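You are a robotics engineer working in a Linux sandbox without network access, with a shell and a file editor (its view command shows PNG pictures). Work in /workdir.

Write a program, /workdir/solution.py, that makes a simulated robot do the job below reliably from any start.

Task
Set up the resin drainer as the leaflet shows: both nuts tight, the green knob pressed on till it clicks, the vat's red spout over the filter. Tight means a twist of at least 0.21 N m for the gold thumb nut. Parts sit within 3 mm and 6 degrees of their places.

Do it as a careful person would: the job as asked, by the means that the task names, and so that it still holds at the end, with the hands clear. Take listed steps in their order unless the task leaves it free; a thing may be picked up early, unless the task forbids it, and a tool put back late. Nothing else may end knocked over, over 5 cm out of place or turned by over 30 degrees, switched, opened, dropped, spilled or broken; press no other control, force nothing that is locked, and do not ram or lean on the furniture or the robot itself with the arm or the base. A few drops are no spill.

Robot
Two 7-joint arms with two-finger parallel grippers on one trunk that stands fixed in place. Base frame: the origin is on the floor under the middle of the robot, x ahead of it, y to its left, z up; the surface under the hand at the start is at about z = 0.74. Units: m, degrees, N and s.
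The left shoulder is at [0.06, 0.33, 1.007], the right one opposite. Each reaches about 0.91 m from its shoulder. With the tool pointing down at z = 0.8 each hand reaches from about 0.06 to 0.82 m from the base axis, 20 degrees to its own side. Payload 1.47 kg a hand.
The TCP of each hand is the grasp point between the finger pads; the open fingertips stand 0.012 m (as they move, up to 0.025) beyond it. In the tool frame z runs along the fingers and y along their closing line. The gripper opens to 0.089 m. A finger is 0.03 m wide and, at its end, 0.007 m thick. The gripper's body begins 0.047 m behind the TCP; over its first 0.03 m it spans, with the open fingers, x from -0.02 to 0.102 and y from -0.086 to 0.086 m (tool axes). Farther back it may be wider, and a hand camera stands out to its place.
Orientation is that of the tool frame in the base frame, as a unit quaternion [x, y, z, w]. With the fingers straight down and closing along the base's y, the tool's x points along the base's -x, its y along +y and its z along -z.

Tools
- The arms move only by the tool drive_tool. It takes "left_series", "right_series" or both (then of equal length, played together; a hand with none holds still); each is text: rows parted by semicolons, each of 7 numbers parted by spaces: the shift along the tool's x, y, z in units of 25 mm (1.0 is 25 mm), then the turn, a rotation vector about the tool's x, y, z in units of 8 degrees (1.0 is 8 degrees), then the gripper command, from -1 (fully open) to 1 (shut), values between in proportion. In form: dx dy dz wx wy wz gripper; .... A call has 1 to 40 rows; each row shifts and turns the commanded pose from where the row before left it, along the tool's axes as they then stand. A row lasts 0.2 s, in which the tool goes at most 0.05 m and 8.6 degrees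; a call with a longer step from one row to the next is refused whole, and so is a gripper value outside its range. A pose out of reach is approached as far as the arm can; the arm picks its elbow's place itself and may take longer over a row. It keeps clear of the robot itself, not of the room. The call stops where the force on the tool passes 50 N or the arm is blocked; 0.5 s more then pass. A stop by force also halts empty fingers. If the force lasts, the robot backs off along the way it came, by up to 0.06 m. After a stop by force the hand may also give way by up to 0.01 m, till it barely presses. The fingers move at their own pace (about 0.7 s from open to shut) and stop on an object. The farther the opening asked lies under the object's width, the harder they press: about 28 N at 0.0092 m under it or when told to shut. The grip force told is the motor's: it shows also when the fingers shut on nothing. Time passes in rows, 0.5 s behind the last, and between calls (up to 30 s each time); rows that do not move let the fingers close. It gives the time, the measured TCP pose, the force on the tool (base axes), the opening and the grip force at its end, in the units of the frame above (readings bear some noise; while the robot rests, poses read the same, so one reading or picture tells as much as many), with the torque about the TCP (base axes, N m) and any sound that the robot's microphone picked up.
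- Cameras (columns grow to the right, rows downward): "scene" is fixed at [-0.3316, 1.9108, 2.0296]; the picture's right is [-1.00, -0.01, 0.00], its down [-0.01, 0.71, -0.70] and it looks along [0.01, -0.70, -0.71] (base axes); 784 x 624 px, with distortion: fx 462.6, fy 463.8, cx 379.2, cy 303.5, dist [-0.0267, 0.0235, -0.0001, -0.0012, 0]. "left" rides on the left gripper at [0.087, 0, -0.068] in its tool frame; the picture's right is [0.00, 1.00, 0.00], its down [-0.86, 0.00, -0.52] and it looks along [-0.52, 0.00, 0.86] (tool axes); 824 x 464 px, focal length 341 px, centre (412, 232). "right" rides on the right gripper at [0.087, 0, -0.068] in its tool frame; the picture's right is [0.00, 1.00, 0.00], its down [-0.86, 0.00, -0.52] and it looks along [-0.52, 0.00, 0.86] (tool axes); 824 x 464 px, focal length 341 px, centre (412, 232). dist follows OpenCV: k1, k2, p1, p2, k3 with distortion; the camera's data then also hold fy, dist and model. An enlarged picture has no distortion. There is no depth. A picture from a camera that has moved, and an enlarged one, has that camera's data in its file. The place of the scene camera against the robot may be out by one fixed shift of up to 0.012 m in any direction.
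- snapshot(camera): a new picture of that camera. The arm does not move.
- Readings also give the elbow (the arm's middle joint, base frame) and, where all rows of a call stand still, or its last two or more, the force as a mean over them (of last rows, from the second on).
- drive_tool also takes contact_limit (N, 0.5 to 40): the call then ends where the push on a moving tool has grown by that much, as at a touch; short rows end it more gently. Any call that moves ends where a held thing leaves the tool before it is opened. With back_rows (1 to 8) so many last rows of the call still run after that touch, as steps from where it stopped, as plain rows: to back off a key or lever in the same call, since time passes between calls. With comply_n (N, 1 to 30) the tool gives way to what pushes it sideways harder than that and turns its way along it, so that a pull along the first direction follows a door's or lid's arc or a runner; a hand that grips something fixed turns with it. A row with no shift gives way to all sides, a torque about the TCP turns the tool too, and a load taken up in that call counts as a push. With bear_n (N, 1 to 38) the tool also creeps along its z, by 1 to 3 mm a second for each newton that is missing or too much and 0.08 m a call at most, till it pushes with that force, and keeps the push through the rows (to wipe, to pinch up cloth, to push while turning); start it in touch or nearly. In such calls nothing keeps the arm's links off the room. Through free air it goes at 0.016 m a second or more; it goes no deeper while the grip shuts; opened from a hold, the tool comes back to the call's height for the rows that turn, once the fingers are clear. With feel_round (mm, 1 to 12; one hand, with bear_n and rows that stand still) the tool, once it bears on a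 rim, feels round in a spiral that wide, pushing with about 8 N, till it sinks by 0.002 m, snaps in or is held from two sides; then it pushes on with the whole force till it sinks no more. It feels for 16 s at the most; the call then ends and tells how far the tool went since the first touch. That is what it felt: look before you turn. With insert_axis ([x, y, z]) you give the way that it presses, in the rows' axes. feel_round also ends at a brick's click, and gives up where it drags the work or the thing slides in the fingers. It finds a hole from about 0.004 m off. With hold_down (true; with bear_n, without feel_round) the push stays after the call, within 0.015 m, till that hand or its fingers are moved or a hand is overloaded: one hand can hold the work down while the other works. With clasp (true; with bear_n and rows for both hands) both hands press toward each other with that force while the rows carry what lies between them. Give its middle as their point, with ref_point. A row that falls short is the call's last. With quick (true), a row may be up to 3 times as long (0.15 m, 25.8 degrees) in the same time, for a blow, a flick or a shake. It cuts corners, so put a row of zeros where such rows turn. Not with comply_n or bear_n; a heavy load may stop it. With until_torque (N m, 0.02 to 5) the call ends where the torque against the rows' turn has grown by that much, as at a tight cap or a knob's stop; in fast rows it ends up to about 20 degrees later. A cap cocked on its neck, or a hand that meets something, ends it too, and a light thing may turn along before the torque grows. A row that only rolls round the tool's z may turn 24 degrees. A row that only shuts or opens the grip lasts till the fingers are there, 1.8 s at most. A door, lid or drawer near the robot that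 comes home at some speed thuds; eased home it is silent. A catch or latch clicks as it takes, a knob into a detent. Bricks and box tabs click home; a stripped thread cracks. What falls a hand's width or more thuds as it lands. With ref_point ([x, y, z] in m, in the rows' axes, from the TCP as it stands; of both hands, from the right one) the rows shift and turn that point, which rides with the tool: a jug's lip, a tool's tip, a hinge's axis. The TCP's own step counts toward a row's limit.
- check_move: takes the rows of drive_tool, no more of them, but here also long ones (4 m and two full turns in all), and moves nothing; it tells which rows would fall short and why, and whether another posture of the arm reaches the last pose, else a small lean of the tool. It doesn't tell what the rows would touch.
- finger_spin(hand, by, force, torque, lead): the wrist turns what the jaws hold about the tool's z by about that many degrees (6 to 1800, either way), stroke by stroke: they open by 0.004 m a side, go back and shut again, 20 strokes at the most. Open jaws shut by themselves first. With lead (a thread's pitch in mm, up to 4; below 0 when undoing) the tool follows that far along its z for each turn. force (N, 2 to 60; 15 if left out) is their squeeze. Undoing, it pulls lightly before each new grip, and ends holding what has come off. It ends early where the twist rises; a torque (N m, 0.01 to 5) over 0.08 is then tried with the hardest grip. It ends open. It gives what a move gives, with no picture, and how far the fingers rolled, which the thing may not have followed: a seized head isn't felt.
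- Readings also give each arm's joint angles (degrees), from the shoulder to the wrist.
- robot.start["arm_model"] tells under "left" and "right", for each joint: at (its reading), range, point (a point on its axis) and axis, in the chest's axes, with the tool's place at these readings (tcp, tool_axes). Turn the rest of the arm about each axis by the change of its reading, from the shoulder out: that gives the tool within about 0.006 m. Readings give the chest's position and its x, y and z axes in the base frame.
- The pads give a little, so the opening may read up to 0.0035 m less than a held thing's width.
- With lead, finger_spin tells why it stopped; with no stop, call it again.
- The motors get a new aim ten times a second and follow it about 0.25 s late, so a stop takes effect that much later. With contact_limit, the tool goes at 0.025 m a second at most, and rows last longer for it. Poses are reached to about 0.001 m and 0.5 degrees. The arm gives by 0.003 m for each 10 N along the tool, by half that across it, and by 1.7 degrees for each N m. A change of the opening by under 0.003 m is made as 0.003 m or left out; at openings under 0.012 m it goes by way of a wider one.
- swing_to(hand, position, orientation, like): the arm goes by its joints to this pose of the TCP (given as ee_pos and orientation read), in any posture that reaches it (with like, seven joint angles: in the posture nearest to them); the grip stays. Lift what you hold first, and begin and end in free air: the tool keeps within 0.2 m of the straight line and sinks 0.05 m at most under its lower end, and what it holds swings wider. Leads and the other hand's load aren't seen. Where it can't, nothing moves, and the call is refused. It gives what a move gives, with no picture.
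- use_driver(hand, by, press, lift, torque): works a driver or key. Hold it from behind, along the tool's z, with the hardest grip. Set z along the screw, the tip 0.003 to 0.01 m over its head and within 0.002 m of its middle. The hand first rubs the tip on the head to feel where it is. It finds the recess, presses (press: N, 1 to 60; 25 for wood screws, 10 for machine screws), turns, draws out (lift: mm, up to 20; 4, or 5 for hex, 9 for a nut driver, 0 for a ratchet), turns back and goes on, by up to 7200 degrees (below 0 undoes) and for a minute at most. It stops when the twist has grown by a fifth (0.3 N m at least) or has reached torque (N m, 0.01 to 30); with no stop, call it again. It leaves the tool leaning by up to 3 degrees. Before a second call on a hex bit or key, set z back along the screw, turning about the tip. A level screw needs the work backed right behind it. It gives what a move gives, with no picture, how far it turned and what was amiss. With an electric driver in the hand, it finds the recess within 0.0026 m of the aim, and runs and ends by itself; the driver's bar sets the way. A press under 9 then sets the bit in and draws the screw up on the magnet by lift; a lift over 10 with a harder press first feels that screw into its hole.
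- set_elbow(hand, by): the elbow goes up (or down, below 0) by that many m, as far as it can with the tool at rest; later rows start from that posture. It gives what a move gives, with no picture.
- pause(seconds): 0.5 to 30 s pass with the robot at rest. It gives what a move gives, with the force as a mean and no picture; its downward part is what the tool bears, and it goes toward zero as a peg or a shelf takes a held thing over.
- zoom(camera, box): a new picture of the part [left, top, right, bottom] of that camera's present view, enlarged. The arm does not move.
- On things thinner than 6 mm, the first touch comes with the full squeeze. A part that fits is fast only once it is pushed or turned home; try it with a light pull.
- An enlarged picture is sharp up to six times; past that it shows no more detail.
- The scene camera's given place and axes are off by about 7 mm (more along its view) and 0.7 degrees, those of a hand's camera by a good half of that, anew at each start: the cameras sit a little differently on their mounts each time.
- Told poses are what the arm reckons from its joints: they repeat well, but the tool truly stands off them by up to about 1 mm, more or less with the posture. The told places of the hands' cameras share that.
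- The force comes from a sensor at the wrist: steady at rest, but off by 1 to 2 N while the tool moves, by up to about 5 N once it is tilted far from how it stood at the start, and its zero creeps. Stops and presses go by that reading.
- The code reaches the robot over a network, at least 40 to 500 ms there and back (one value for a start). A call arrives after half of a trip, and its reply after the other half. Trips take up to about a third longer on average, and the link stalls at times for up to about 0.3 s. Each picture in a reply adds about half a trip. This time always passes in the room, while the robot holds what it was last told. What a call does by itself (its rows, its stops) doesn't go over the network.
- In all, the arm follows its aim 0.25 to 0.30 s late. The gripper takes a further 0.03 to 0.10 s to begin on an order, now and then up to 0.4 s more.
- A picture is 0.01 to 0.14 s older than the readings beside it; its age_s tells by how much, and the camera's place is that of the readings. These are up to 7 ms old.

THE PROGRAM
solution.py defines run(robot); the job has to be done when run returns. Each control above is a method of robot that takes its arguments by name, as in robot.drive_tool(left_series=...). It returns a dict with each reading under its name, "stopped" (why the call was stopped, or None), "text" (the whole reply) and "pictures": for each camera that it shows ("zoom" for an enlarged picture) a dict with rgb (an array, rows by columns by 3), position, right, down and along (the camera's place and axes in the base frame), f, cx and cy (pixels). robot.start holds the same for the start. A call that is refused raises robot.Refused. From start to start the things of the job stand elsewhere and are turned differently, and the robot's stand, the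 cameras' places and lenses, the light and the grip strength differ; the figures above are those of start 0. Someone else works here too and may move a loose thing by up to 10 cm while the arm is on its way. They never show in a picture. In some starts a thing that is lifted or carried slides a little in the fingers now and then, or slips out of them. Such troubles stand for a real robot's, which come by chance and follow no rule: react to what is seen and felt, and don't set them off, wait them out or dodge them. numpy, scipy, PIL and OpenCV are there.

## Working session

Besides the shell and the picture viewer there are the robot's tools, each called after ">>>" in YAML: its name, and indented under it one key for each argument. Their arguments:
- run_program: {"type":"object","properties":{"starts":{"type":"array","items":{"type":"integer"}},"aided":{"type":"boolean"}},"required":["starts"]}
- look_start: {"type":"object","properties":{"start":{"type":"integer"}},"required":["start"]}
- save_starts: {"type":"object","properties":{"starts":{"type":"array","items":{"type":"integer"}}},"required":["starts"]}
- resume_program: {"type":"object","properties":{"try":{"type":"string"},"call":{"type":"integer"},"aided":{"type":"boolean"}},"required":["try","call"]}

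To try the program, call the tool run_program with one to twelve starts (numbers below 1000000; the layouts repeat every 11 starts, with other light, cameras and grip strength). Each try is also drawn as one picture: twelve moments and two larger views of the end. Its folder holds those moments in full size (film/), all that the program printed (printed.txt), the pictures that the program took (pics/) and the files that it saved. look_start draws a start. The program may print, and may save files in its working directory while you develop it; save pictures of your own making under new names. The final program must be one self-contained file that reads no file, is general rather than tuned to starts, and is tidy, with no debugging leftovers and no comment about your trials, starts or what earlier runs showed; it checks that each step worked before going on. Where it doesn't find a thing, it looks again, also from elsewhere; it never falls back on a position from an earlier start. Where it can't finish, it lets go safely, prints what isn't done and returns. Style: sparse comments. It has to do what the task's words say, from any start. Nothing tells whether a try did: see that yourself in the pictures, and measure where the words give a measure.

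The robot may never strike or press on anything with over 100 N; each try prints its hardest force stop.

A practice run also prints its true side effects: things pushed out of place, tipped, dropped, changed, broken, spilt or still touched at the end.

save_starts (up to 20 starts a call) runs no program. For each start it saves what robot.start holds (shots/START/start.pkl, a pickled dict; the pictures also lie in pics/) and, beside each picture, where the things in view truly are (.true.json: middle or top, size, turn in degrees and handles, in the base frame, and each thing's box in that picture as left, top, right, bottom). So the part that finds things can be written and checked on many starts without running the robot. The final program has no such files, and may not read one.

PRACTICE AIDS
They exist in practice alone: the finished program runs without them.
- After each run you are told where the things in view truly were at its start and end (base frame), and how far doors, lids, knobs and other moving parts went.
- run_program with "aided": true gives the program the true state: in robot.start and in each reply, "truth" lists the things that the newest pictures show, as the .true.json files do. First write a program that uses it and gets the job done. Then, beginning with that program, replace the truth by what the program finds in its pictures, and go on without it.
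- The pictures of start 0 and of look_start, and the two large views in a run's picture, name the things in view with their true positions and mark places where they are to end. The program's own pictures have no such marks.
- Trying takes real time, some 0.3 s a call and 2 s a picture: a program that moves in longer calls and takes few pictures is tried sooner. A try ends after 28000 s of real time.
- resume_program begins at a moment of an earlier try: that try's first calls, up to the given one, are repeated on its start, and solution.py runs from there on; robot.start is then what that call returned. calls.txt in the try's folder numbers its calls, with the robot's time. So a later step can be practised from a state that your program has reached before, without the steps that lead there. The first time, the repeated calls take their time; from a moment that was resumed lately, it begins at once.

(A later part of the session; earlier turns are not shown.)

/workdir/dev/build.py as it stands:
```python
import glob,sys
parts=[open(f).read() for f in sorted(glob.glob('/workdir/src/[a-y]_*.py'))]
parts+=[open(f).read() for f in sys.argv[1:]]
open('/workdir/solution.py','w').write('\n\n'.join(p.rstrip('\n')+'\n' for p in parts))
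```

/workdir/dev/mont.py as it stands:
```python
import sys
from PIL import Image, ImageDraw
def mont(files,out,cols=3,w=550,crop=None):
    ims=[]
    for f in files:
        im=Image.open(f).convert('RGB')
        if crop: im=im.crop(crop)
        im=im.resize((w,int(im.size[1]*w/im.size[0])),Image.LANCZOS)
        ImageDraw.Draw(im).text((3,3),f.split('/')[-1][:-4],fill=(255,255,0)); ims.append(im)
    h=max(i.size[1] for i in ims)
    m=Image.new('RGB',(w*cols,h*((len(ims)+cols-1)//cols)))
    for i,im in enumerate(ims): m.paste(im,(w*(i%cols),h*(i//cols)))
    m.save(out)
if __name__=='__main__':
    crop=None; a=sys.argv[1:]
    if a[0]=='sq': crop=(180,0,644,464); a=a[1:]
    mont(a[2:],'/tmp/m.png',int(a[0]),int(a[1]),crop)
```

>>> resume_program:
  try: "038_start99"
  call: 330
  aided: true

```text
start 99: the program ran to its end; ended at 1375 s after 437 calls; force stops 0; side effects: none; picture: runs/039_start99/film.png
truly, at the start (base frame, m): drainer base middle [0.581, -0.031, 0.761], turned -170.0 degrees; square post middle [0.686, 0.344, 0.837], turned -85.0 degrees; square post middle [0.692, 0.279, 0.837], turned -85.0 degrees; small brown bottle middle [0.667, 0.438, 0.79], turned 94.0 degrees; blue funnel middle [0.833, 0.351, 0.767], turned -92.0 degrees; pink filter middle [0.45, 0.399, 0.759], turned -104.0 degrees; yellow cradle middle [0.48, -0.299, 0.769], turned 39.0 degrees; small black vat middle [0.694, -0.259, 0.754], turned 3.0 degrees; orange scraper middle [0.628, 0.15, 0.808], turned -85.0 degrees; red bottle top middle [0.914, 0.29, 0.749], turned 10.0 degrees; wooden spindle middle [0.493, 0.109, 0.812], turned 172.0 degrees; short paper roll middle [0.468, 0.274, 0.795], turned -84.0 degrees; gold thumb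 nut middle [0.704, -0.437, 0.747], turned 164.0 degrees; gold thumb nut middle [0.614, -0.451, 0.747], turned -177.0 degrees; green knob middle [0.803, -0.052, 0.749], turned 52.0 degrees; wooden parts block middle [0.649, 0.25, 0.757], turned -85.0 degrees
truly, at the end (base frame, m): drainer base middle [0.581, -0.031, 0.761], turned -170.0 degrees; square post middle [0.498, -0.087, 0.846], turned -171.0 degrees; square post middle [0.678, -0.054, 0.845], turned -171.0 degrees; small brown bottle middle [0.574, 0.009, 0.804], turned 29.0 degrees; blue funnel middle [0.575, 0.009, 0.863], turned 158.0 degrees; pink filter middle [0.576, 0.008, 0.883], turned -170.0 degrees; yellow cradle middle [0.585, -0.056, 0.945], turned -169.0 degrees; small black vat middle [0.587, -0.062, 0.966], turned -169.0 degrees; orange scraper middle [0.69, 0.029, 0.816], turned 10.0 degrees; red bottle top middle [0.636, 0.036, 0.763], turned 35.0 degrees; wooden spindle middle [0.476, -0.01, 0.825], turned 153.0 degrees; short paper roll middle [0.476, -0.009, 0.825], turned -133.0 degrees; gold thumb nut middle [0.678, -0.054, 0.931], turned -147.0 degrees; gold thumb nut middle [0.498, -0.087, 0.931], turned -134.0 degrees; green knob middle [0.476, -0.01, 0.896], turned 77.0 degrees
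596 the cradle is nowhere to be seen; trying again
1375 The drainer is set up.
```

```bash
cd /workdir && python3 dev/lg.py 039_99 470 860 | cut -c1-170 | head -40; python3 dev/lg.py 039_99 1360 1400 | cut -c1-420; python3 dev/mkresume.py 038_97 244 "vat=[0.513,-0.059,0.74]" && python3 dev/build.py dev/debug.py dev/resume.py
```

```text
 487.0 < find cradle 0.56 [ 0.62 -0.14 0.81] on None ASKEW [0.17 0.29 0.45 0.44 0.39 0.36 0.43 0 0 0.65 0.64] T[ 23. -23.3 42.1] tilt 41.0/146 yaw -179.7 [15s]
 507.1 < find cradle 0.00 [15s]
 555.5 < find cradle 0.89 [ 0.59 -0.12 0.77] on None ASKEW [0.11 0 0.36 0.45 0.38 0.32 0.41 0.07 0 0.97 0.97] T[ 1.3 -0.5 0.6] tilt 145.7/146 yaw -0.5 [30s]
 596.0 < find cradle 0.00 [14s]
 596.0 PRINT the cradle is nowhere to be seen; trying again
 596.0 > search ==== cradle
 619.5 < find cradle 0.59 [ 0.59 -0.12 0.77] on None ASKEW [0.17 0.29 0.46 0.44 0.41 0.43 0.46 0 0 0.67 0.67] T[2.1 1. 0.4] tilt 147.1/146 yaw 7.0 [13s]
 641.9 < find cradle 0.81 [ 0.59 -0.12 0.77] on None ASKEW [0.08 0.31 0.41 0.62 0.52 0.41 0.57 0 0 0.9 0.89] T[1.8 0.4 1.2] tilt 145.8/146 yaw -0.5 [14s]
 641.9 > fetch cradle r g105(0) 6.0+1.5=10.8 to [0.38 0.2 ]
 671.3 < find cradle 0.00 [3s]
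 676.8 refit v25 cradle True [0.42] 425 tint 0.52 0.00 31 d[-0.2 0. 0. ] 0.1deg T[ 1.8 -0.4 1.2] tilt 145.8/146 yaw -0.7
 676.8 < find cradle 0.00 [3s]
 695.9 held v27 cradle [110 137] d[2.4 1.4 1.2] 1.0deg T[ 1.9 -0.7 2. ] tilt 89.0/90 yaw -0.5
 700.7 < lower height 2.8 off [0.3 0.5]
 703.7 > search ==== cradle
 727.8 < find cradle 1.02 [0.39 0.22 0.8 ] on None [0.08 0.3 1.05 0.37 0 0 0 0 0 1.05 1.05] T[1. 0.1 0.5] tilt 90.0/90 yaw 0.0 [12s]
 758.0 < find cradle 1.01 [0.39 0.22 0.8 ] on None [0.04 0.3 1.04 0.35 0 0 0 0 0 1.04 1.04] T[1. 0.1 0.5] tilt 90.0/90 yaw -0.0 [13s]
 758.0 > fetch cradle l g5(0) 1.9+0.6=4.0 to [0.39 0.23]
 802.6 < lower height 0.3 off [-0.1 -0.1]
 805.7 > fetch cradle r g20(0) 0.7+0.9=1.6 to [ 0.59 -0.07]
 838.9 < lower height -0.1 off [0.9 0.4]
 844.0 < confirm cradle seat d[-0.6 0. 0.3] 0.3deg
 844.0 > fetch nut1 r g2(-15) 0.9+0.3=1.2 to [ 0.68 -0.06]
1361.1 < confirm vat seat d[0.6 0.3 0.4] 0.4deg
1372.3 PRINT tints 3 {'cap': '1.00 0.00 105' 'scraper': '0.96 0.00 116' 'bottle': '0.54 0.00 40' 'spindle': '0.00 0.00 0' 'funnel': '0.79 0.00 11' 'roll': '0.96 0.02 39' 
1375.2 PRINT The drainer is set up.
1375.2 real 1761 cpu 173 calls 437 pics 105
call 762
```

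>>> resume_program:
  try: "038_start97"
  call: 759
  aided: true

```text
start 97: the program ran to its end; ended at 1998 s after 287 calls; force stops 0; side effects: none; picture: runs/040_start97/film.png
truly, at the start (base frame, m): drainer base middle [0.467, -0.081, 0.761], turned -15.0 degrees; square post middle [0.69, 0.281, 0.837], turned -81.0 degrees; square post middle [0.699, 0.217, 0.837], turned -81.0 degrees; small brown bottle middle [0.693, -0.062, 0.79], turned -166.0 degrees; blue funnel middle [0.728, 0.358, 0.767], turned -107.0 degrees; pink filter middle [0.478, 0.262, 0.759], turned -49.0 degrees; yellow cradle middle [0.427, -0.365, 0.769], turned -148.0 degrees; small black vat middle [0.702, -0.391, 0.754], turned -14.0 degrees; orange scraper middle [0.644, 0.084, 0.808], turned -81.0 degrees; red bottle top middle [0.495, 0.132, 0.749], turned 94.0 degrees; wooden spindle middle [0.769, -0.007, 0.812], turned -22.0 degrees; short paper roll middle [0.831, 0.334, 0.795], turned -174.0 degrees; gold thumb nut middle [0.651, -0.245, 0.747], turned -28.0 degrees; gold thumb nut middle [0.589, -0.616, 0.747], turned 64.0 degrees; green knob middle [0.818, 0.101, 0.749], turned 89.0 degrees; wooden parts block middle [0.659, 0.185, 0.757], turned -81.0 degrees
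truly, at the end (base frame, m): drainer base middle [0.467, -0.081, 0.761], turned -15.0 degrees; square post middle [0.389, -0.018, 0.845], turned -107.0 degrees; square post middle [0.567, -0.066, 0.845], turned -107.0 degrees; small brown bottle middle [0.457, -0.119, 0.804], turned 120.0 degrees; blue funnel middle [0.457, -0.119, 0.863], turned 180.0 degrees; pink filter middle [0.457, -0.12, 0.883], turned -124.0 degrees; yellow cradle middle [0.475, -0.056, 0.945], turned -15.0 degrees; small black vat middle [0.5, -0.046, 0.975], turned -33.0 degrees; orange scraper middle [0.344, -0.088, 0.816], turned 165.0 degrees; red bottle top middle [0.388, -0.118, 0.763], turned 31.0 degrees; short paper roll middle [0.554, -0.145, 0.825], turned 130.0 degrees; gold thumb nut middle [0.389, -0.018, 0.931], turned -22.0 degrees; gold thumb nut middle [0.567, -0.066, 0.931], turned -139.0 degrees; green knob middle [0.554, -0.145, 0.896], turned -36.0 degrees
1309 the vat is nowhere to be seen; trying again
1348 the vat is nowhere to be seen; trying again
1385 the vat is nowhere to be seen; trying again
1490 the vat can't be taken as it lies; trying again
1573 the vat is nowhere to be seen; trying again
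1643 the vat can't be taken as it lies; trying again
1716 the vat can't be taken as it lies; trying again
1793 the vat can't be taken as it lies; trying again
1842 the vat can't be taken as it lies; trying again
1952 the vat can't be taken as it lies; trying again
1998 Not done: vat
```

```bash
cd /workdir && python3 dev/lg.py 040_97 1270 1730 | cut -c1-175 | head -30; F=$(ls runs/040_start97/v*search.jpg | head -3); G=$(ls runs/040_start97/v*search.jpg | tail -3); python3 dev/mont.py 3 480 $F $G
```

```text
1309.1 < find vat 0.00 [8s]
1309.1 PRINT the vat is nowhere to be seen; trying again
1309.1 > search ==== vat
1347.9 < find vat 0.00 [8s]
1347.9 PRINT the vat is nowhere to be seen; trying again
1347.9 > search ==== vat
1385.1 < find vat 0.00 [9s]
1385.1 PRINT the vat is nowhere to be seen; trying again
1385.1 > search ==== vat
1432.1 < find vat 0.41 [ 0.48 -0.05 0.96] on cradle [0.41 0 0 0 0.14 0.13 0.33 0.32] T[-15.4 6.9 -11.2] tilt 27.3/26 yaw 11.5 [7s]
1455.6 < find vat 0.67 [ 0.49 -0.06 0.97] on None ASKEW [0.44 0.12 0.17 0.17 0.22 0 0.75 0.75] T[ 1.1 -0.5 0.3] tilt 154.4/26 yaw -179.4 [6s]
1489.9 PRINT the vat can't be taken as it lies; trying again
1489.9 > search ==== vat
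1498.9 < find vat 0.00 [7s]
1544.1 < find vat 0.41 [ 0.48 -0.05 0.96] on cradle [0.41 0 0 0.19 0.18 0.11 0.39 0.37] T[-15.1 8.2 -7.6] tilt 25.3/36 yaw 16.0 [12s]
1573.3 < find vat 0.00 [6s]
1573.3 PRINT the vat is nowhere to be seen; trying again
1573.3 > search ==== vat
1588.1 < find vat 0.41 [ 0.5 -0.05 0.98] on None ASKEW [0.25 0.18 0.25 0.13 0.15 0 0.5 0.49] T[ 4.4 11.8 4.5] tilt 144.4/36 yaw 179.6 [7s]
1604.8 < find vat 0.61 [ 0.49 -0.06 0.97] on None ASKEW [0.46 0.1 0.14 0.16 0.14 0.1 0.7 0.69] T[ 0.7 -0.1 -0.3] tilt 143.8/36 yaw 179.4 [7s]
1642.6 PRINT the vat can't be taken as it lies; trying again
1642.6 > search ==== vat
1650.7 < find vat 0.64 [ 0.49 -0.06 0.97] on None ASKEW [0.43 0.19 0.18 0.23 0.33 0.35 0.73 0.72] T[ 0.5 -0. -0.8] tilt 142.9/37 yaw 179.9 [7s]
1672.8 < find vat 0.63 [ 0.49 -0.06 0.97] on None ASKEW [0.43 0.12 0.16 0.18 0.18 0.1 0.75 0.71] T[ 0.2 -0.5 -0.2] tilt 142.6/37 yaw 179.6 [7s]
1716.1 PRINT the vat can't be taken as it lies; trying again
1716.1 > search ==== vat
1725.1 < find vat 0.62 [ 0.49 -0.06 0.97] on None ASKEW [0.44 0.21 0.22 0.37 0.25 0.35 0.7 0.7] T[ 0.4 -0.3 -1. ] tilt 142.4/38 yaw -179.4 [7s]
```

View /tmp/m.png

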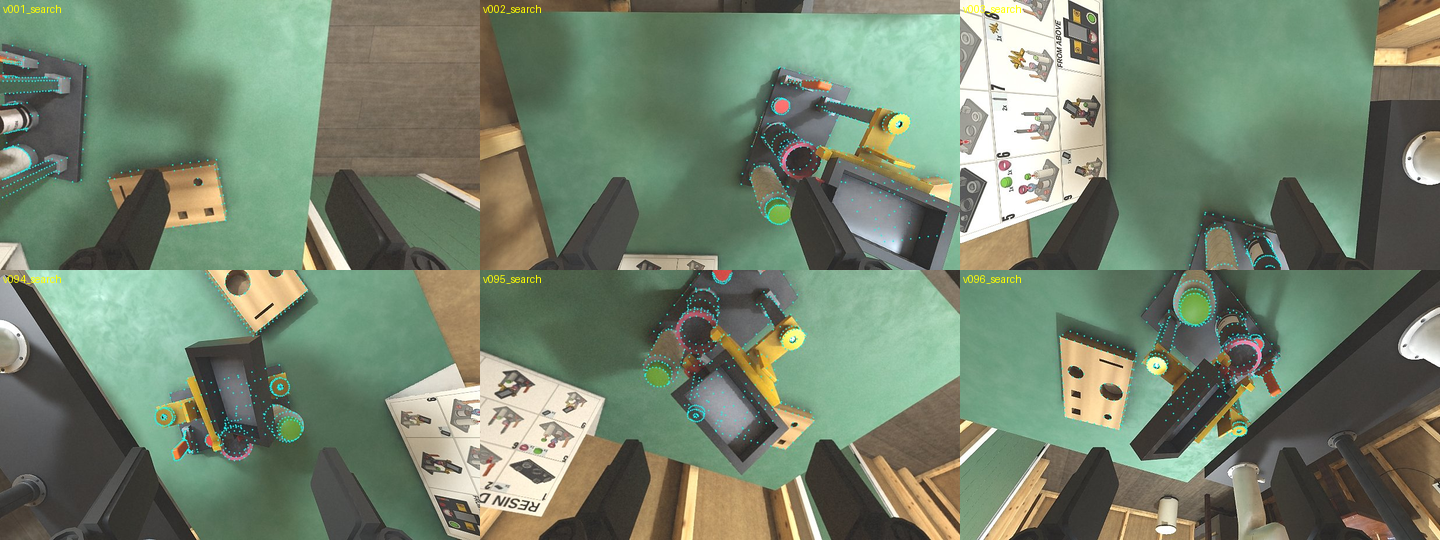

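```bash
cd /workdir && cat dev/t_find.py
```

```text
# t_find.py RUNS [names] [-v]: replay the three-view searches of runs
exec(open('/workdir/dev/load.py').read())
import re
np.set_printoptions(precision=1)
JD=[]; _j=World.judge; _g=World.guesses
def guesses(self,*a):
    JD.clear()
    for c,h,g in _g(self,*a): JD.append(0); yield c,h,g
def judge(self,g,*v):
    r=_j(self,g,*v)
    if JD: JD[-1]=max(JD[-1],round(float(r),2))
    return r
World.guesses,World.judge=guesses,judge
def cases(run):
    """(name, view ids, near or None) for each search's first three views, and the close views if they follow"""
    folder=f"/workdir/runs/{run.replace('_','_start')}"; M=rmeta(run); ids=sorted(int(f.split('/v')[-1][:3]) for f in glob.glob(folder+'/v*_search.jpg'))
    n=0; out=[]; name=None; seen={}
    for l in open(folder+'/log.txt'):
        m=re.search(r'#(\d+)',l)
        if m: n=int(m[1])
        m=re.search(r'> search ==== (\w+)',l)
        if m: name,n0=m[1],n
        elif name and '< find' in l:
            vs=[k for k in ids if n0<M[k]['call']<=n+1]; n0=n+1
            if vs: out.append((name,vs))
        elif re.search(r'> (install|screw|press|finish|put_away|insert)',l): name=None
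    return M,out
def world_of(d,name):
    w=World(); w.poses={k:v for k,v in d['poses'].items() if k!=name}; w.placed=set(d['placed'])-{name}; w.on=dict(d['on']); w.low,w.high=d['low'],d['high']; return w
def truth_of(M,vs,name,w):
    ts=[t for k in vs for t in M[k]['truth'] if NAMES.get(t['name'])==kind(name)]
    ts=[t for t in ts if not any(kind(n)==kind(name) and np.linalg.norm(middle(n,p)-t['centre'])<0.012 for n,p in w.poses.items())]
    return ts[-1] if ts else None
if __name__=='__main__':
    only=[a for a in sys.argv[1:] if a[0].isalpha()]; most=int(([a[2:] for a in sys.argv if a[:2]=='-n'] or [4])[0])
    for run in [a for a in sys.argv[1:] if a[0].isdigit()]:
        M,cs=cases(run); count={}
        for name,vs in cs:
            if only and kind(name) not in only: continue
            d=M[vs[0]]; w=world_of(d,name); t=truth_of(M,vs,name,w); key=(name,t and tuple(np.round(t['centre'],2))); count[key]=count.get(key,0)+1
            if count[key]>most: continue
            views=[rview(run,k) for k in vs]; near=None
            if len(vs)<=3:
                A=sum(np.eye(3)-np.outer(v.camera[:3,2],v.camera[:3,2]) for v in views); near=np.linalg.lstsq(A,sum((np.eye(3)-np.outer(v.camera[:3,2],v.camera[:3,2]))@v.camera[:3,3] for v in views),rcond=None)[0]
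            w.lost[name]=shift(0.1,0.8,0.74); t0=time.process_time(); s=w.find(name,views,near,0.3,True)
            e=(middle(name,w.poses[name])-t['centre'])*1000 if t and s else None
            bad=(t is not None and (e is None or np.abs(e).max()>3.5 or min(abs(lean(w.poses[name])-t['tilt']),abs(180-lean(w.poses[name])-t['tilt'])+999*(name!='roll'))>5 or s<0.8)) or (t is None and s>0.6)
            if bad or '-v' in sys.argv: print('BAD' if bad else '   ',run,name,f'v{vs[0]}+{len(vs)}',f'{s:.2f}',w.on.get(name) or '','ASKEW'*bool(w.askew.get(name)),JD,e if t else 'unseen',t and s and f"tilt {lean(w.poses[name]):.0f}/{t['tilt']}",f'{time.process_time()-t0:.0f}s',flush=True)
            count['n']=count.get('n',0)+1
        print(run,count.get('n'),'cases')
```

```bash
cd /workdir && ls && wc -l src/*.py && cat dev/build.py
```

```text
__pycache__
bak
dev
log.txt
pics
runs
shots
solution.py
src
start0
   125 src/a_math.py
    87 src/b_kin.py
   106 src/c_shape.py
   275 src/d_parts.py
   207 src/e_view.py
    71 src/f_clear.py
   239 src/g_plan.py
   126 src/h_rig.py
   256 src/i_fit.py
   324 src/j_world.py
   207 src/k_tactics.py
   430 src/l_worker.py
   256 src/m_job.py
  2709 total
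import glob,sys
parts=[open(f).read() for f in sorted(glob.glob('/workdir/src/[a-y]_*.py'))]
parts+=[open(f).read() for f in sys.argv[1:]]
open('/workdir/solution.py','w').write('\n\n'.join(p.rstrip('\n')+'\n' for p in parts))
```

```bash
cd /workdir && cat src/j_world.py
```

```text
# ---------------------------------------------------------------- what stands where

SEARCH_ORDER = ("leaflet", "cradle", "base", "block", "vat", "post1", "post2", "scraper", "funnel", "knob", "cap",
                "filter", "spindle", "roll", "bottle", "nut1", "nut2")
STEADY, REVERSIBLE = ("cap", "knob", "nut", "cradle", "vat"), ("cap", "knob", "nut", "post", "spindle")
ASKEW, BENCH_WIDTH = 0.08, 1.25
IN_BLOCK = {"post": [mm(*at, 6) for at in BLOCK_HOLES], "scraper": [mm(104, -26, 6)]}


class World:
    """poses: the things that are not in a hand. on: what carries them. lost: where a missing thing last was.

    fallen: the kinds of part that were dropped. askew: whether a part leans or lies on something.
    unsure: whether a thing may lie the other way round."""

    def __init__(self):
        self.poses, self.on, self.lost, self.unsure, self.askew = {}, {}, {}, {}, {}
        self.placed, self.fallen = set(), set()
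        self.low, self.high = np.array([0.22, -0.55]), np.array([1.015, 0.5])

    def room(self):
        """The bench, the walls behind and beside it, and space for what is not found yet."""
        solids = [box(1240, 1700, 700, 740, (420, 0)), box(100, 2000, 0, 2000, (self.high[0] * 1000 + 50, 0)),
                  box(2000, 100, 0, 2000, (600, self.low[1] * 1000 - 50))]
        if "leaflet" not in self.poses:
            solids.append(box(300, 800, 700, 1020, (900, -400)))
        if not self.poses:
            solids.append(box(820, 1500, 700, 950, (620, 0)))
        # A large part that was dropped may have lodged on top of the drainer.
        reach = max((part(name).mesh.radius for name in self.lost if kind(name) in self.fallen), default=0)
        if reach > 0.035:
            solids += [(self.poses[name] @ at, size + reach) for name in self.placed for at, size in part(name).solids]
        return solids + [(pose @ at, size) for name, pose in self.lost.items() if pose is not None
                         for at, size in part(name).solids]

    def bodies(self, *without):
        return [(part(name).mesh, pose) for name, pose in self.poses.items() if name not in without]

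    def loose(self):
        return [name for name in self.poses if name in SEATS and name not in self.placed]

    def seat(self, name):
        parent = SEATS[name].parent
        return (self.poses[parent] if parent in self.placed or parent == "base" else self.seat(parent)) @ SEATS[name].at

    def entry(self, name):
        """The pose to lower a part to, so that it meets the mouth of its seat."""
        seat, depth = self.seat(name), SEATS[name].depth
        if name == "vat":
            return seat @ mm(0, 3.5)
        if name == "cradle":
            a, b = (apply(self.poses[post], STUD[None])[0] for post in ("post1", "post2"))
            return shift(*(a + b)[:2] / 2, seat[2, 3]) @ rot_z(np.degrees(np.arctan2(*(b - a)[1::-1])))
        if kind(name) == "nut":
            return shift(*apply(self.poses["post" + name[-1]], STUD[None])[0, :2], seat[2, 3] + THREAD)
        return shift(*(seat @ shift(0, 0, depth))[:2, 3], seat[2, 3]) @ rot_z(heading(self.poses["base"]))

    def under(self, name):
        """What a part rests on, from the base up."""
        if name == "base":
            return []
        posts = ["post1", "post2"] if name == "cradle" else ["post" + name[-1]] if kind(name) == "nut" else []
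        return self.under(SEATS[name].parent)[:1 if kind(name) in ("nut", "vat") else 3] + [SEATS[name].parent] + posts

    def sits(self, name):
        off = inverse(self.seat(name)) @ self.poses[name]
        highest, steepest = 0.0035 + THREAD * (kind(name) == "nut"), 2.4 if kind(name) == "post" else 6
        return np.linalg.norm(off[:2, 3]) < 0.005 and -0.004 < off[2, 3] < highest and lean(off) < steepest

    def move(self, name, pose):
        change = pose @ inverse(self.poses[name])
        for rider in [rider for rider, carrier in self.on.items() if carrier == name]:
            self.move(rider, change @ self.poses[rider])
        self.poses[name] = pose

    def take(self, name):
        for table in (self.on, self.unsure, self.askew):
            table.pop(name, None)
        self.placed.discard(name)
        return self.poses.pop(name, None)

    def lose(self, name, pose):
        for rider in [rider for rider, carrier in self.on.items() if carrier == name]:
            self.lose(rider, self.poses[rider])
        self.take(name)
        self.lost[name] = pose

    def drop(self, name, pose):
        self.lose(name, pose)
        self.fallen.add(kind(name))

    def swap(self, a, b):
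        for table in (self.poses, self.on, self.lost, self.unsure, self.askew):
            table.update({{a: b, b: a}[name]: table.pop(name) for name in {a, b} if name in table})

    def measure_bench(self, views):
        green = cv2.morphologyEx((Ballot(views, ("bench",), {}).level(BENCH) > 0.3).astype(np.uint8),
                                 cv2.MORPH_OPEN, np.ones((3, 3), np.uint8))
        labels, stats = cv2.connectedComponentsWithStats(green)[1:3]
        top = labels == 1 + stats[1:, cv2.CC_STAT_AREA].argmax()
        rows, columns = np.flatnonzero(top.sum(1) > 30), np.flatnonzero(top.sum(0) > 30)
        self.low, self.high = (CORNER + np.array([rows[k], columns[k]]) * CELL for k in (0, -1))
        self.high[1] = min(self.high[1], self.low[1] + BENCH_WIDTH)

    def judge(self, guess, views, known=None):
        """How well the fitted thing explains the pictures: about 1 if it is there, under 0.5 if not."""
        others = self.bodies(guess.name)
        own, bench, seen = tint(guess.name, guess.pose, views, others)
        if kind(guess.name) == "post":
            return (guess.support(known) + 0.2 - bench * (0.2 if lean(guess.pose) > 10 else 0.1)) * min(1.0, seen / 16)
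        score = (guess.support(known) + 0.2) * min(1.0, 0.3 + 1.4 * own) * (1 - bench) * min(1.0, seen / 12)
        return score * (0.75 + 0.25 * spout_shows(guess.pose, views, others)) if guess.name == "vat" else score

    def overlaps(self, name, pose, among):
        """Whether the thing would reach into a wall, or into one of the things among."""
        balls = skin_balls(name, pose)[:, None]
        if balls[..., 0].max() > self.high[0] + 0.03 or balls[..., 1].min() < self.low[1] - 0.03:
            return True
        obstacles = (Obstacle(part(known).solids, self.poses[known]) for known in among)
        return any((obstacle.gaps(balls) < -0.005).mean() > 0.1 for obstacle in obstacles)

    def borne(self, name, pose):
        """Whether the part, lying so, would rest on the bench or touch a known thing."""
        balls = skin_balls(name, pose)[None]
        gaps = [Obstacle(part(known).solids, at).gaps(balls)[0] for known, at in self.poses.items()]
        return span(name, pose)[0] > BENCH - 0.002 and min(span(name, pose)[0] - BENCH, *gaps) < 0.006

    def taken(self, name, pose):
        return any(kind(known) == kind(name) and apart(at, pose) < 0.015 for known, at in self.poses.items())

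    def floor(self, name, cells, allowed):
        """The height of a flat thing's top, and which of the allowed cells lie on it."""
        size, pose = part(name).solids[0][1], self.poses[name]
        return 2 * size[2], allowed & (np.abs((cells - pose[:2, 3]) @ pose[:2, :2]) < size[:2]).all(2)

    def guesses(self, name, views, near, anyhow, known):
        """Groups of places to try a thing at, the likeliest first: (what would carry it, handicap, guesses)."""
        thing, last = part(name), self.lost.get(name)
        parent = SEATS[name].parent if name in SEATS else None
        if last is not None and (parent in self.placed or parent == "base" and parent in self.poses):
            seats = shift(0, 0, np.linspace(0, THREAD, 3 if kind(name) == "nut" else 1)) @ self.seat(name)
            yield parent, 0.0, [Guess(name, seat, (2, 2, 2, 1.5, 1.5, 2), seat) for seat in seats]
        if kind(name) in IN_BLOCK and "block" in self.poses:
            places = [self.poses["block"] @ turn @ at for turn in rot_z([0, 180]) for at in IN_BLOCK[kind(name)]]
            yield "block", 0.0, [Guess(name, pose, (1.5, 1.5, 0, 1.5, 1.5, 2), pose) for pose in places]
        cells = CORNER + np.stack(np.mgrid[:CELLS[0], :CELLS[1]], -1) * CELL
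        allowed = ((cells > self.low) & (cells < self.high - 0.01)).all(2)
        if near is not None:
            allowed &= np.linalg.norm(cells - near[:2], axis=2) < 0.16
        ballot, slack = Ballot(views, thing.colours, self.poses, kind(name) == "post"), max(6, 90 * thing.mesh.radius)
        floors = [(0.0, allowed)] + [self.floor(top, cells, allowed) for top in ("base", "block")
                                     if anyhow and parent and top in self.poses]
        for (height, within), (k, rest) in itertools.product(floors, enumerate(thing.rests)):
            rest = shift(0, 0, height) @ rest
            places = [pose for score, pose in ballot.candidates(name, rest, within, 3 if height else 8) if score > 0.07]
            if last is not None and np.allclose(last[2], (shift(0, 0, BENCH) @ rest)[2], atol=0.001):
                places.insert(0, last)
            if name == "vat" or kind(name) == "post" and k == 0:
                turns = (0, 180) if name == "vat" else (0, 22, 45, 67)
                places = [pose @ rot_z(turn) for pose in places[:4] for turn in turns]
            handicap = 0.03 if anyhow or kind(name) in self.fallen else 0.3 if kind(name) in STEADY else 0.06
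            yield None, handicap * (k > 0), [Guess(name, pose, (slack, slack, 0, 0, 0, 4), shift(*middle(name, pose)))
                                             for pose in places if not self.overlaps(name, pose, self.poses)]
        if anyhow and parent and allowed.any():
            places = ballot.tumbles(name, cells[allowed], 10) + [last] * (last is not None)
            yield None, ASKEW, self.tumble(name, views, places, known)

    def tumble(self, name, views, places, known):
        """At most one guess for a part that may lie anyhow: the best fit from the places and from round the best."""
        mesh, rng, found = part(name).mesh, np.random.default_rng(0), []
        arms = [np.linalg.norm(np.cross(mesh.points - mesh.middle, axis), axis=1).max() for axis in (X, Y, Z)]
        slack = np.concatenate([[3, 3, 3], np.degrees(0.003 / np.array(arms))])
        twins = [twin for twin in self.poses if kind(twin) == kind(name)]
        places = places + [flipped(name, pose) for pose in places if kind(name) in REVERSIBLE]
        for count in range(len(places) + 30):
            if count < len(places):
                guess = Guess(name, places[count], slack, places[count] @ shift(*mesh.middle))
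            elif found and found[0][0] < 1.05:
                guess = Guess(name, found[0][1], slack, found[0][1] @ shift(*mesh.middle))
                guess.nudge(rng.normal(size=6) * rng.uniform(0.5, 2.5))
                guess.moved[:] = 0
            else:
                break
            pose = fit(guess, views, self.bodies(), 0.004).pose
            if self.borne(name, pose) and not self.overlaps(name, pose, twins):
                found = sorted(found + [(self.judge(guess, views, known), pose)], key=lambda entry: -entry[0])
        return [Guess(name, pose, slack / 2, pose @ shift(*mesh.middle)) for _, pose in found[:1]]

    def find(self, name, views, near=None, enough=0.6, anyhow=False):
        """Look for a thing anywhere on the bench, or round near; with anyhow, also askew. Notes its pose if found."""
        self.take(name)
        best, found, others = enough, None, self.bodies()
        tumbled = anyhow or kind(name) in self.fallen
        known = anyhow and {view: edge_mask(view, others) for view in views}
        for carrier, handicap, group in self.guesses(name, views, near, anyhow, known):
            for guess in group:
                if best < 0.97 or anyhow:
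                    score = self.judge(fit(guess, views, others, 0.004), views, not carrier and known) - handicap
                    if name == "spindle" and carrier and "roll" in self.lost:
                        cover = fit(Guess("roll", self.seat("roll"), SEATS["roll"].play), views, others)
                        if self.judge(cover, views) > max(score, 0.85):
                            score, guess.pose = self.judge(cover, views) + 0.1, self.seat(name)
                    if score > best and not (carrier and self.taken(name, guess.pose)):
                        best, found = score, (guess.pose, carrier, handicap == ASKEW)
            if best > (0.97 if tumbled else 0.85) and not anyhow:
                break
        if not found:
            return 0.0
        self.poses[name], self.on[name], self.askew[name] = found
        self.lost.pop(name, None)
        self.unsure[name] = (tumbled or lean(found[0]) > 10) and kind(name) in REVERSIBLE and not self.on[name]
        self.turn_round(name, views)
        if self.on[name] not in (None, "block") and self.sits(name):
            self.placed.add(name)
        return best

    def turn_round(self, name, views):
        """Check which way round a part lies that has tumbled. Tells whether it was taken the wrong way."""
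        pose = self.poses[name]
        if not self.unsure.get(name) or span(name, flipped(name, pose))[0] < BENCH - 0.003:
            return False
        same, turned = (fit(Guess(name, at, (3, 3, 0, 0, 0, 2), shift(*middle(name, at))), views, self.bodies(name))
                        for at in (pose, flipped(name, pose)))
        if turned.evidence() > same.evidence() + 4:
            self.poses[name] = turned.pose
        return self.poses[name] is not pose

    def follow(self, name, views, keep=False):
        """Find a thing anew that may have left its place, and tell whether it has.

        With keep, it stays where it was unless it is seen better elsewhere."""
        old, carrier = self.poses[name], self.on.get(name)
        stays = Guess(name, old, (0, 0, 0, 0, 0, 0))
        stays.trace(views, self.bodies(name))
        score = self.judge(stays, views)
        if self.find(name, views, middle(name, old), max(0.8, score + 0.05)):
            new, self.poses[name] = self.poses[name], old
            moved = not alike_within(name, old, new, 0.006)
            if moved and kind(name) in self.fallen:
                self.lose(name, old)
            else:
                self.move(name, new if moved else old)
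            return moved
        if keep or score > 0.75:
            self.poses[name], self.on[name] = old, carrier
            return False
        self.lose(name, old)
        return True

    def refit(self, name, views, slack=None):
        """Fit a known thing anew. Tells how well it fits: 0 if it is not there, None if too little of it shows."""
        pose, others = self.poses[name], self.bodies(name)
        if name in self.placed:
            pose = pose if slack or kind(name) in ("nut", "knob") else self.seat(name)
            guess = Guess(name, pose, slack or SEATS[name].play, pose)
        elif self.on.get(name) == "block":
            guess = Guess(name, pose, slack or (1, 1, 0, 1, 1, 1.5), pose)
        else:
            turn = min(4.0, 0.15 / part(name).mesh.radius)
            guess = Guess(name, pose, slack or (2.5, 2.5, 0, 0, 0, turn), shift(*middle(name, pose)))
        fit(guess, views, others)
        own, bench, seen = tint(name, guess.pose, views, others)
        count, support = sum(len(outline.local) for outline in guess.outlines), guess.support()
        if count < 25:
            return None
        coloured = seen < 8 or kind(name) == "post" or (bench < 0.35 and (own > 0.25 or support > 0.7))
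        if support < 0.33 or not (coloured or support > 0.65 and count > 100):
            return 0.0
        if support > 0.5 or name not in self.placed:
            self.move(name, guess.pose)
        return support

    def gone(self, name, views):
        """Whether neither its colour nor its outline shows where the thing should be."""
        pose, others = self.poses[name], self.bodies(name)
        own, bench, seen = tint(name, pose, views, others)
        if seen < 15 or not (own < 0.1 if name in BRIGHT else kind(name) != "post" and bench > 0.5):
            return False
        return bench > 0.7 or fit(Guess(name, pose, (0.7, 0.7, 0.3, 0, 0, 0)), views, others).support() < 0.6

    @staticmethod
    def finger_guess(views):
        """The open fingers, which stand out where the brightest of several pictures is taken."""
        first, brightest = views[0], np.max([view.rgb for view in views], axis=(0, 3))
        dark = np.percentile(brightest[380:], 15)
        flat = np.clip((brightest - dark) * 2 + 120, 120, 220).astype(np.uint8)
        view = View(dict(first.picture, rgb=np.dstack([flat] * 3)), first.lens, first.tool, WIDEST, first.arm[:0])
        view.screens = []
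        scattered = [mm(*at) for at in itertools.product((0, -10, 10), (0, -10, 10), range(-24, 25, 8))]
        for slack, starts in ((5, scattered), (3, [mm()]), (0.5, [mm()])):
            guesses = (Guess("fingers", view.tool @ at, (slack, slack, slack, 0, 0, 0), view.tool) for at in starts)
            guess = max((fit(guess, [view], [], 0.003) for guess in guesses), key=Guess.evidence)
            view.lens.mount = inverse(view.told) @ view.tool @ inverse(guess.pose) @ view.camera
        guess = Guess("fingers", view.tool, (0.15, 0.15, 0.15, 0, 0, 0), view.tool)
        guess.trace([view], [])
        return guess

    def calibrate(self, views, fingers, names):
        """Fit a camera's mount to its own fingers and to the things that it saw from several sides."""
        guesses = [Guess(name, self.poses[name], (6, 6, 0, 0, 0, 2)) for name in names]
        for guess, view in itertools.product(guesses, views):
            alone = fit(Guess(guess.name, guess.pose, (7, 7, 0, 0, 0, 2)), [view], self.bodies(guess.name), 0.004)
            if alone.support() > 0.6 and len(alone.outlines[0].local) > 60:
                alone.outlines[0].pins = view.project(alone.outlines[0].world)[0]
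                guess.outlines += alone.outlines
        settle(guesses + [fingers], (0.03, 0.012, 0.006), [views[0].lens])
        for reaches in ((0.003, 0.003), (0.002, 0.002, 0.0015)):
            for guess in guesses:
                guess.trace(views, self.bodies(guess.name))
            settle(guesses + [fingers], reaches, [views[0].lens])

    def survey(self, views):
        groups = [[view for view in views if view.lens is lens] for lens in {view.lens: 0 for view in views}]
        fingers = [self.finger_guess(group) for group in groups]
        self.measure_bench(views)
        for names, enough in ((SEARCH_ORDER[:5], 0.3), (SEARCH_ORDER, 0.6)):
            for name in names:
                self.find(name, views, enough=0.3 if name == "leaflet" else enough)
            for group, guess in zip(groups, fingers):
                self.calibrate(group, guess, [name for name in SEARCH_ORDER[1:5] if name in self.poses])
        self.lost = {name: None for name in SEARCH_ORDER[1:] if name not in self.poses}
        for name in self.loose():
            if lean(self.poses[name]) > 10:
                self.lose(name, self.poses[name])
```

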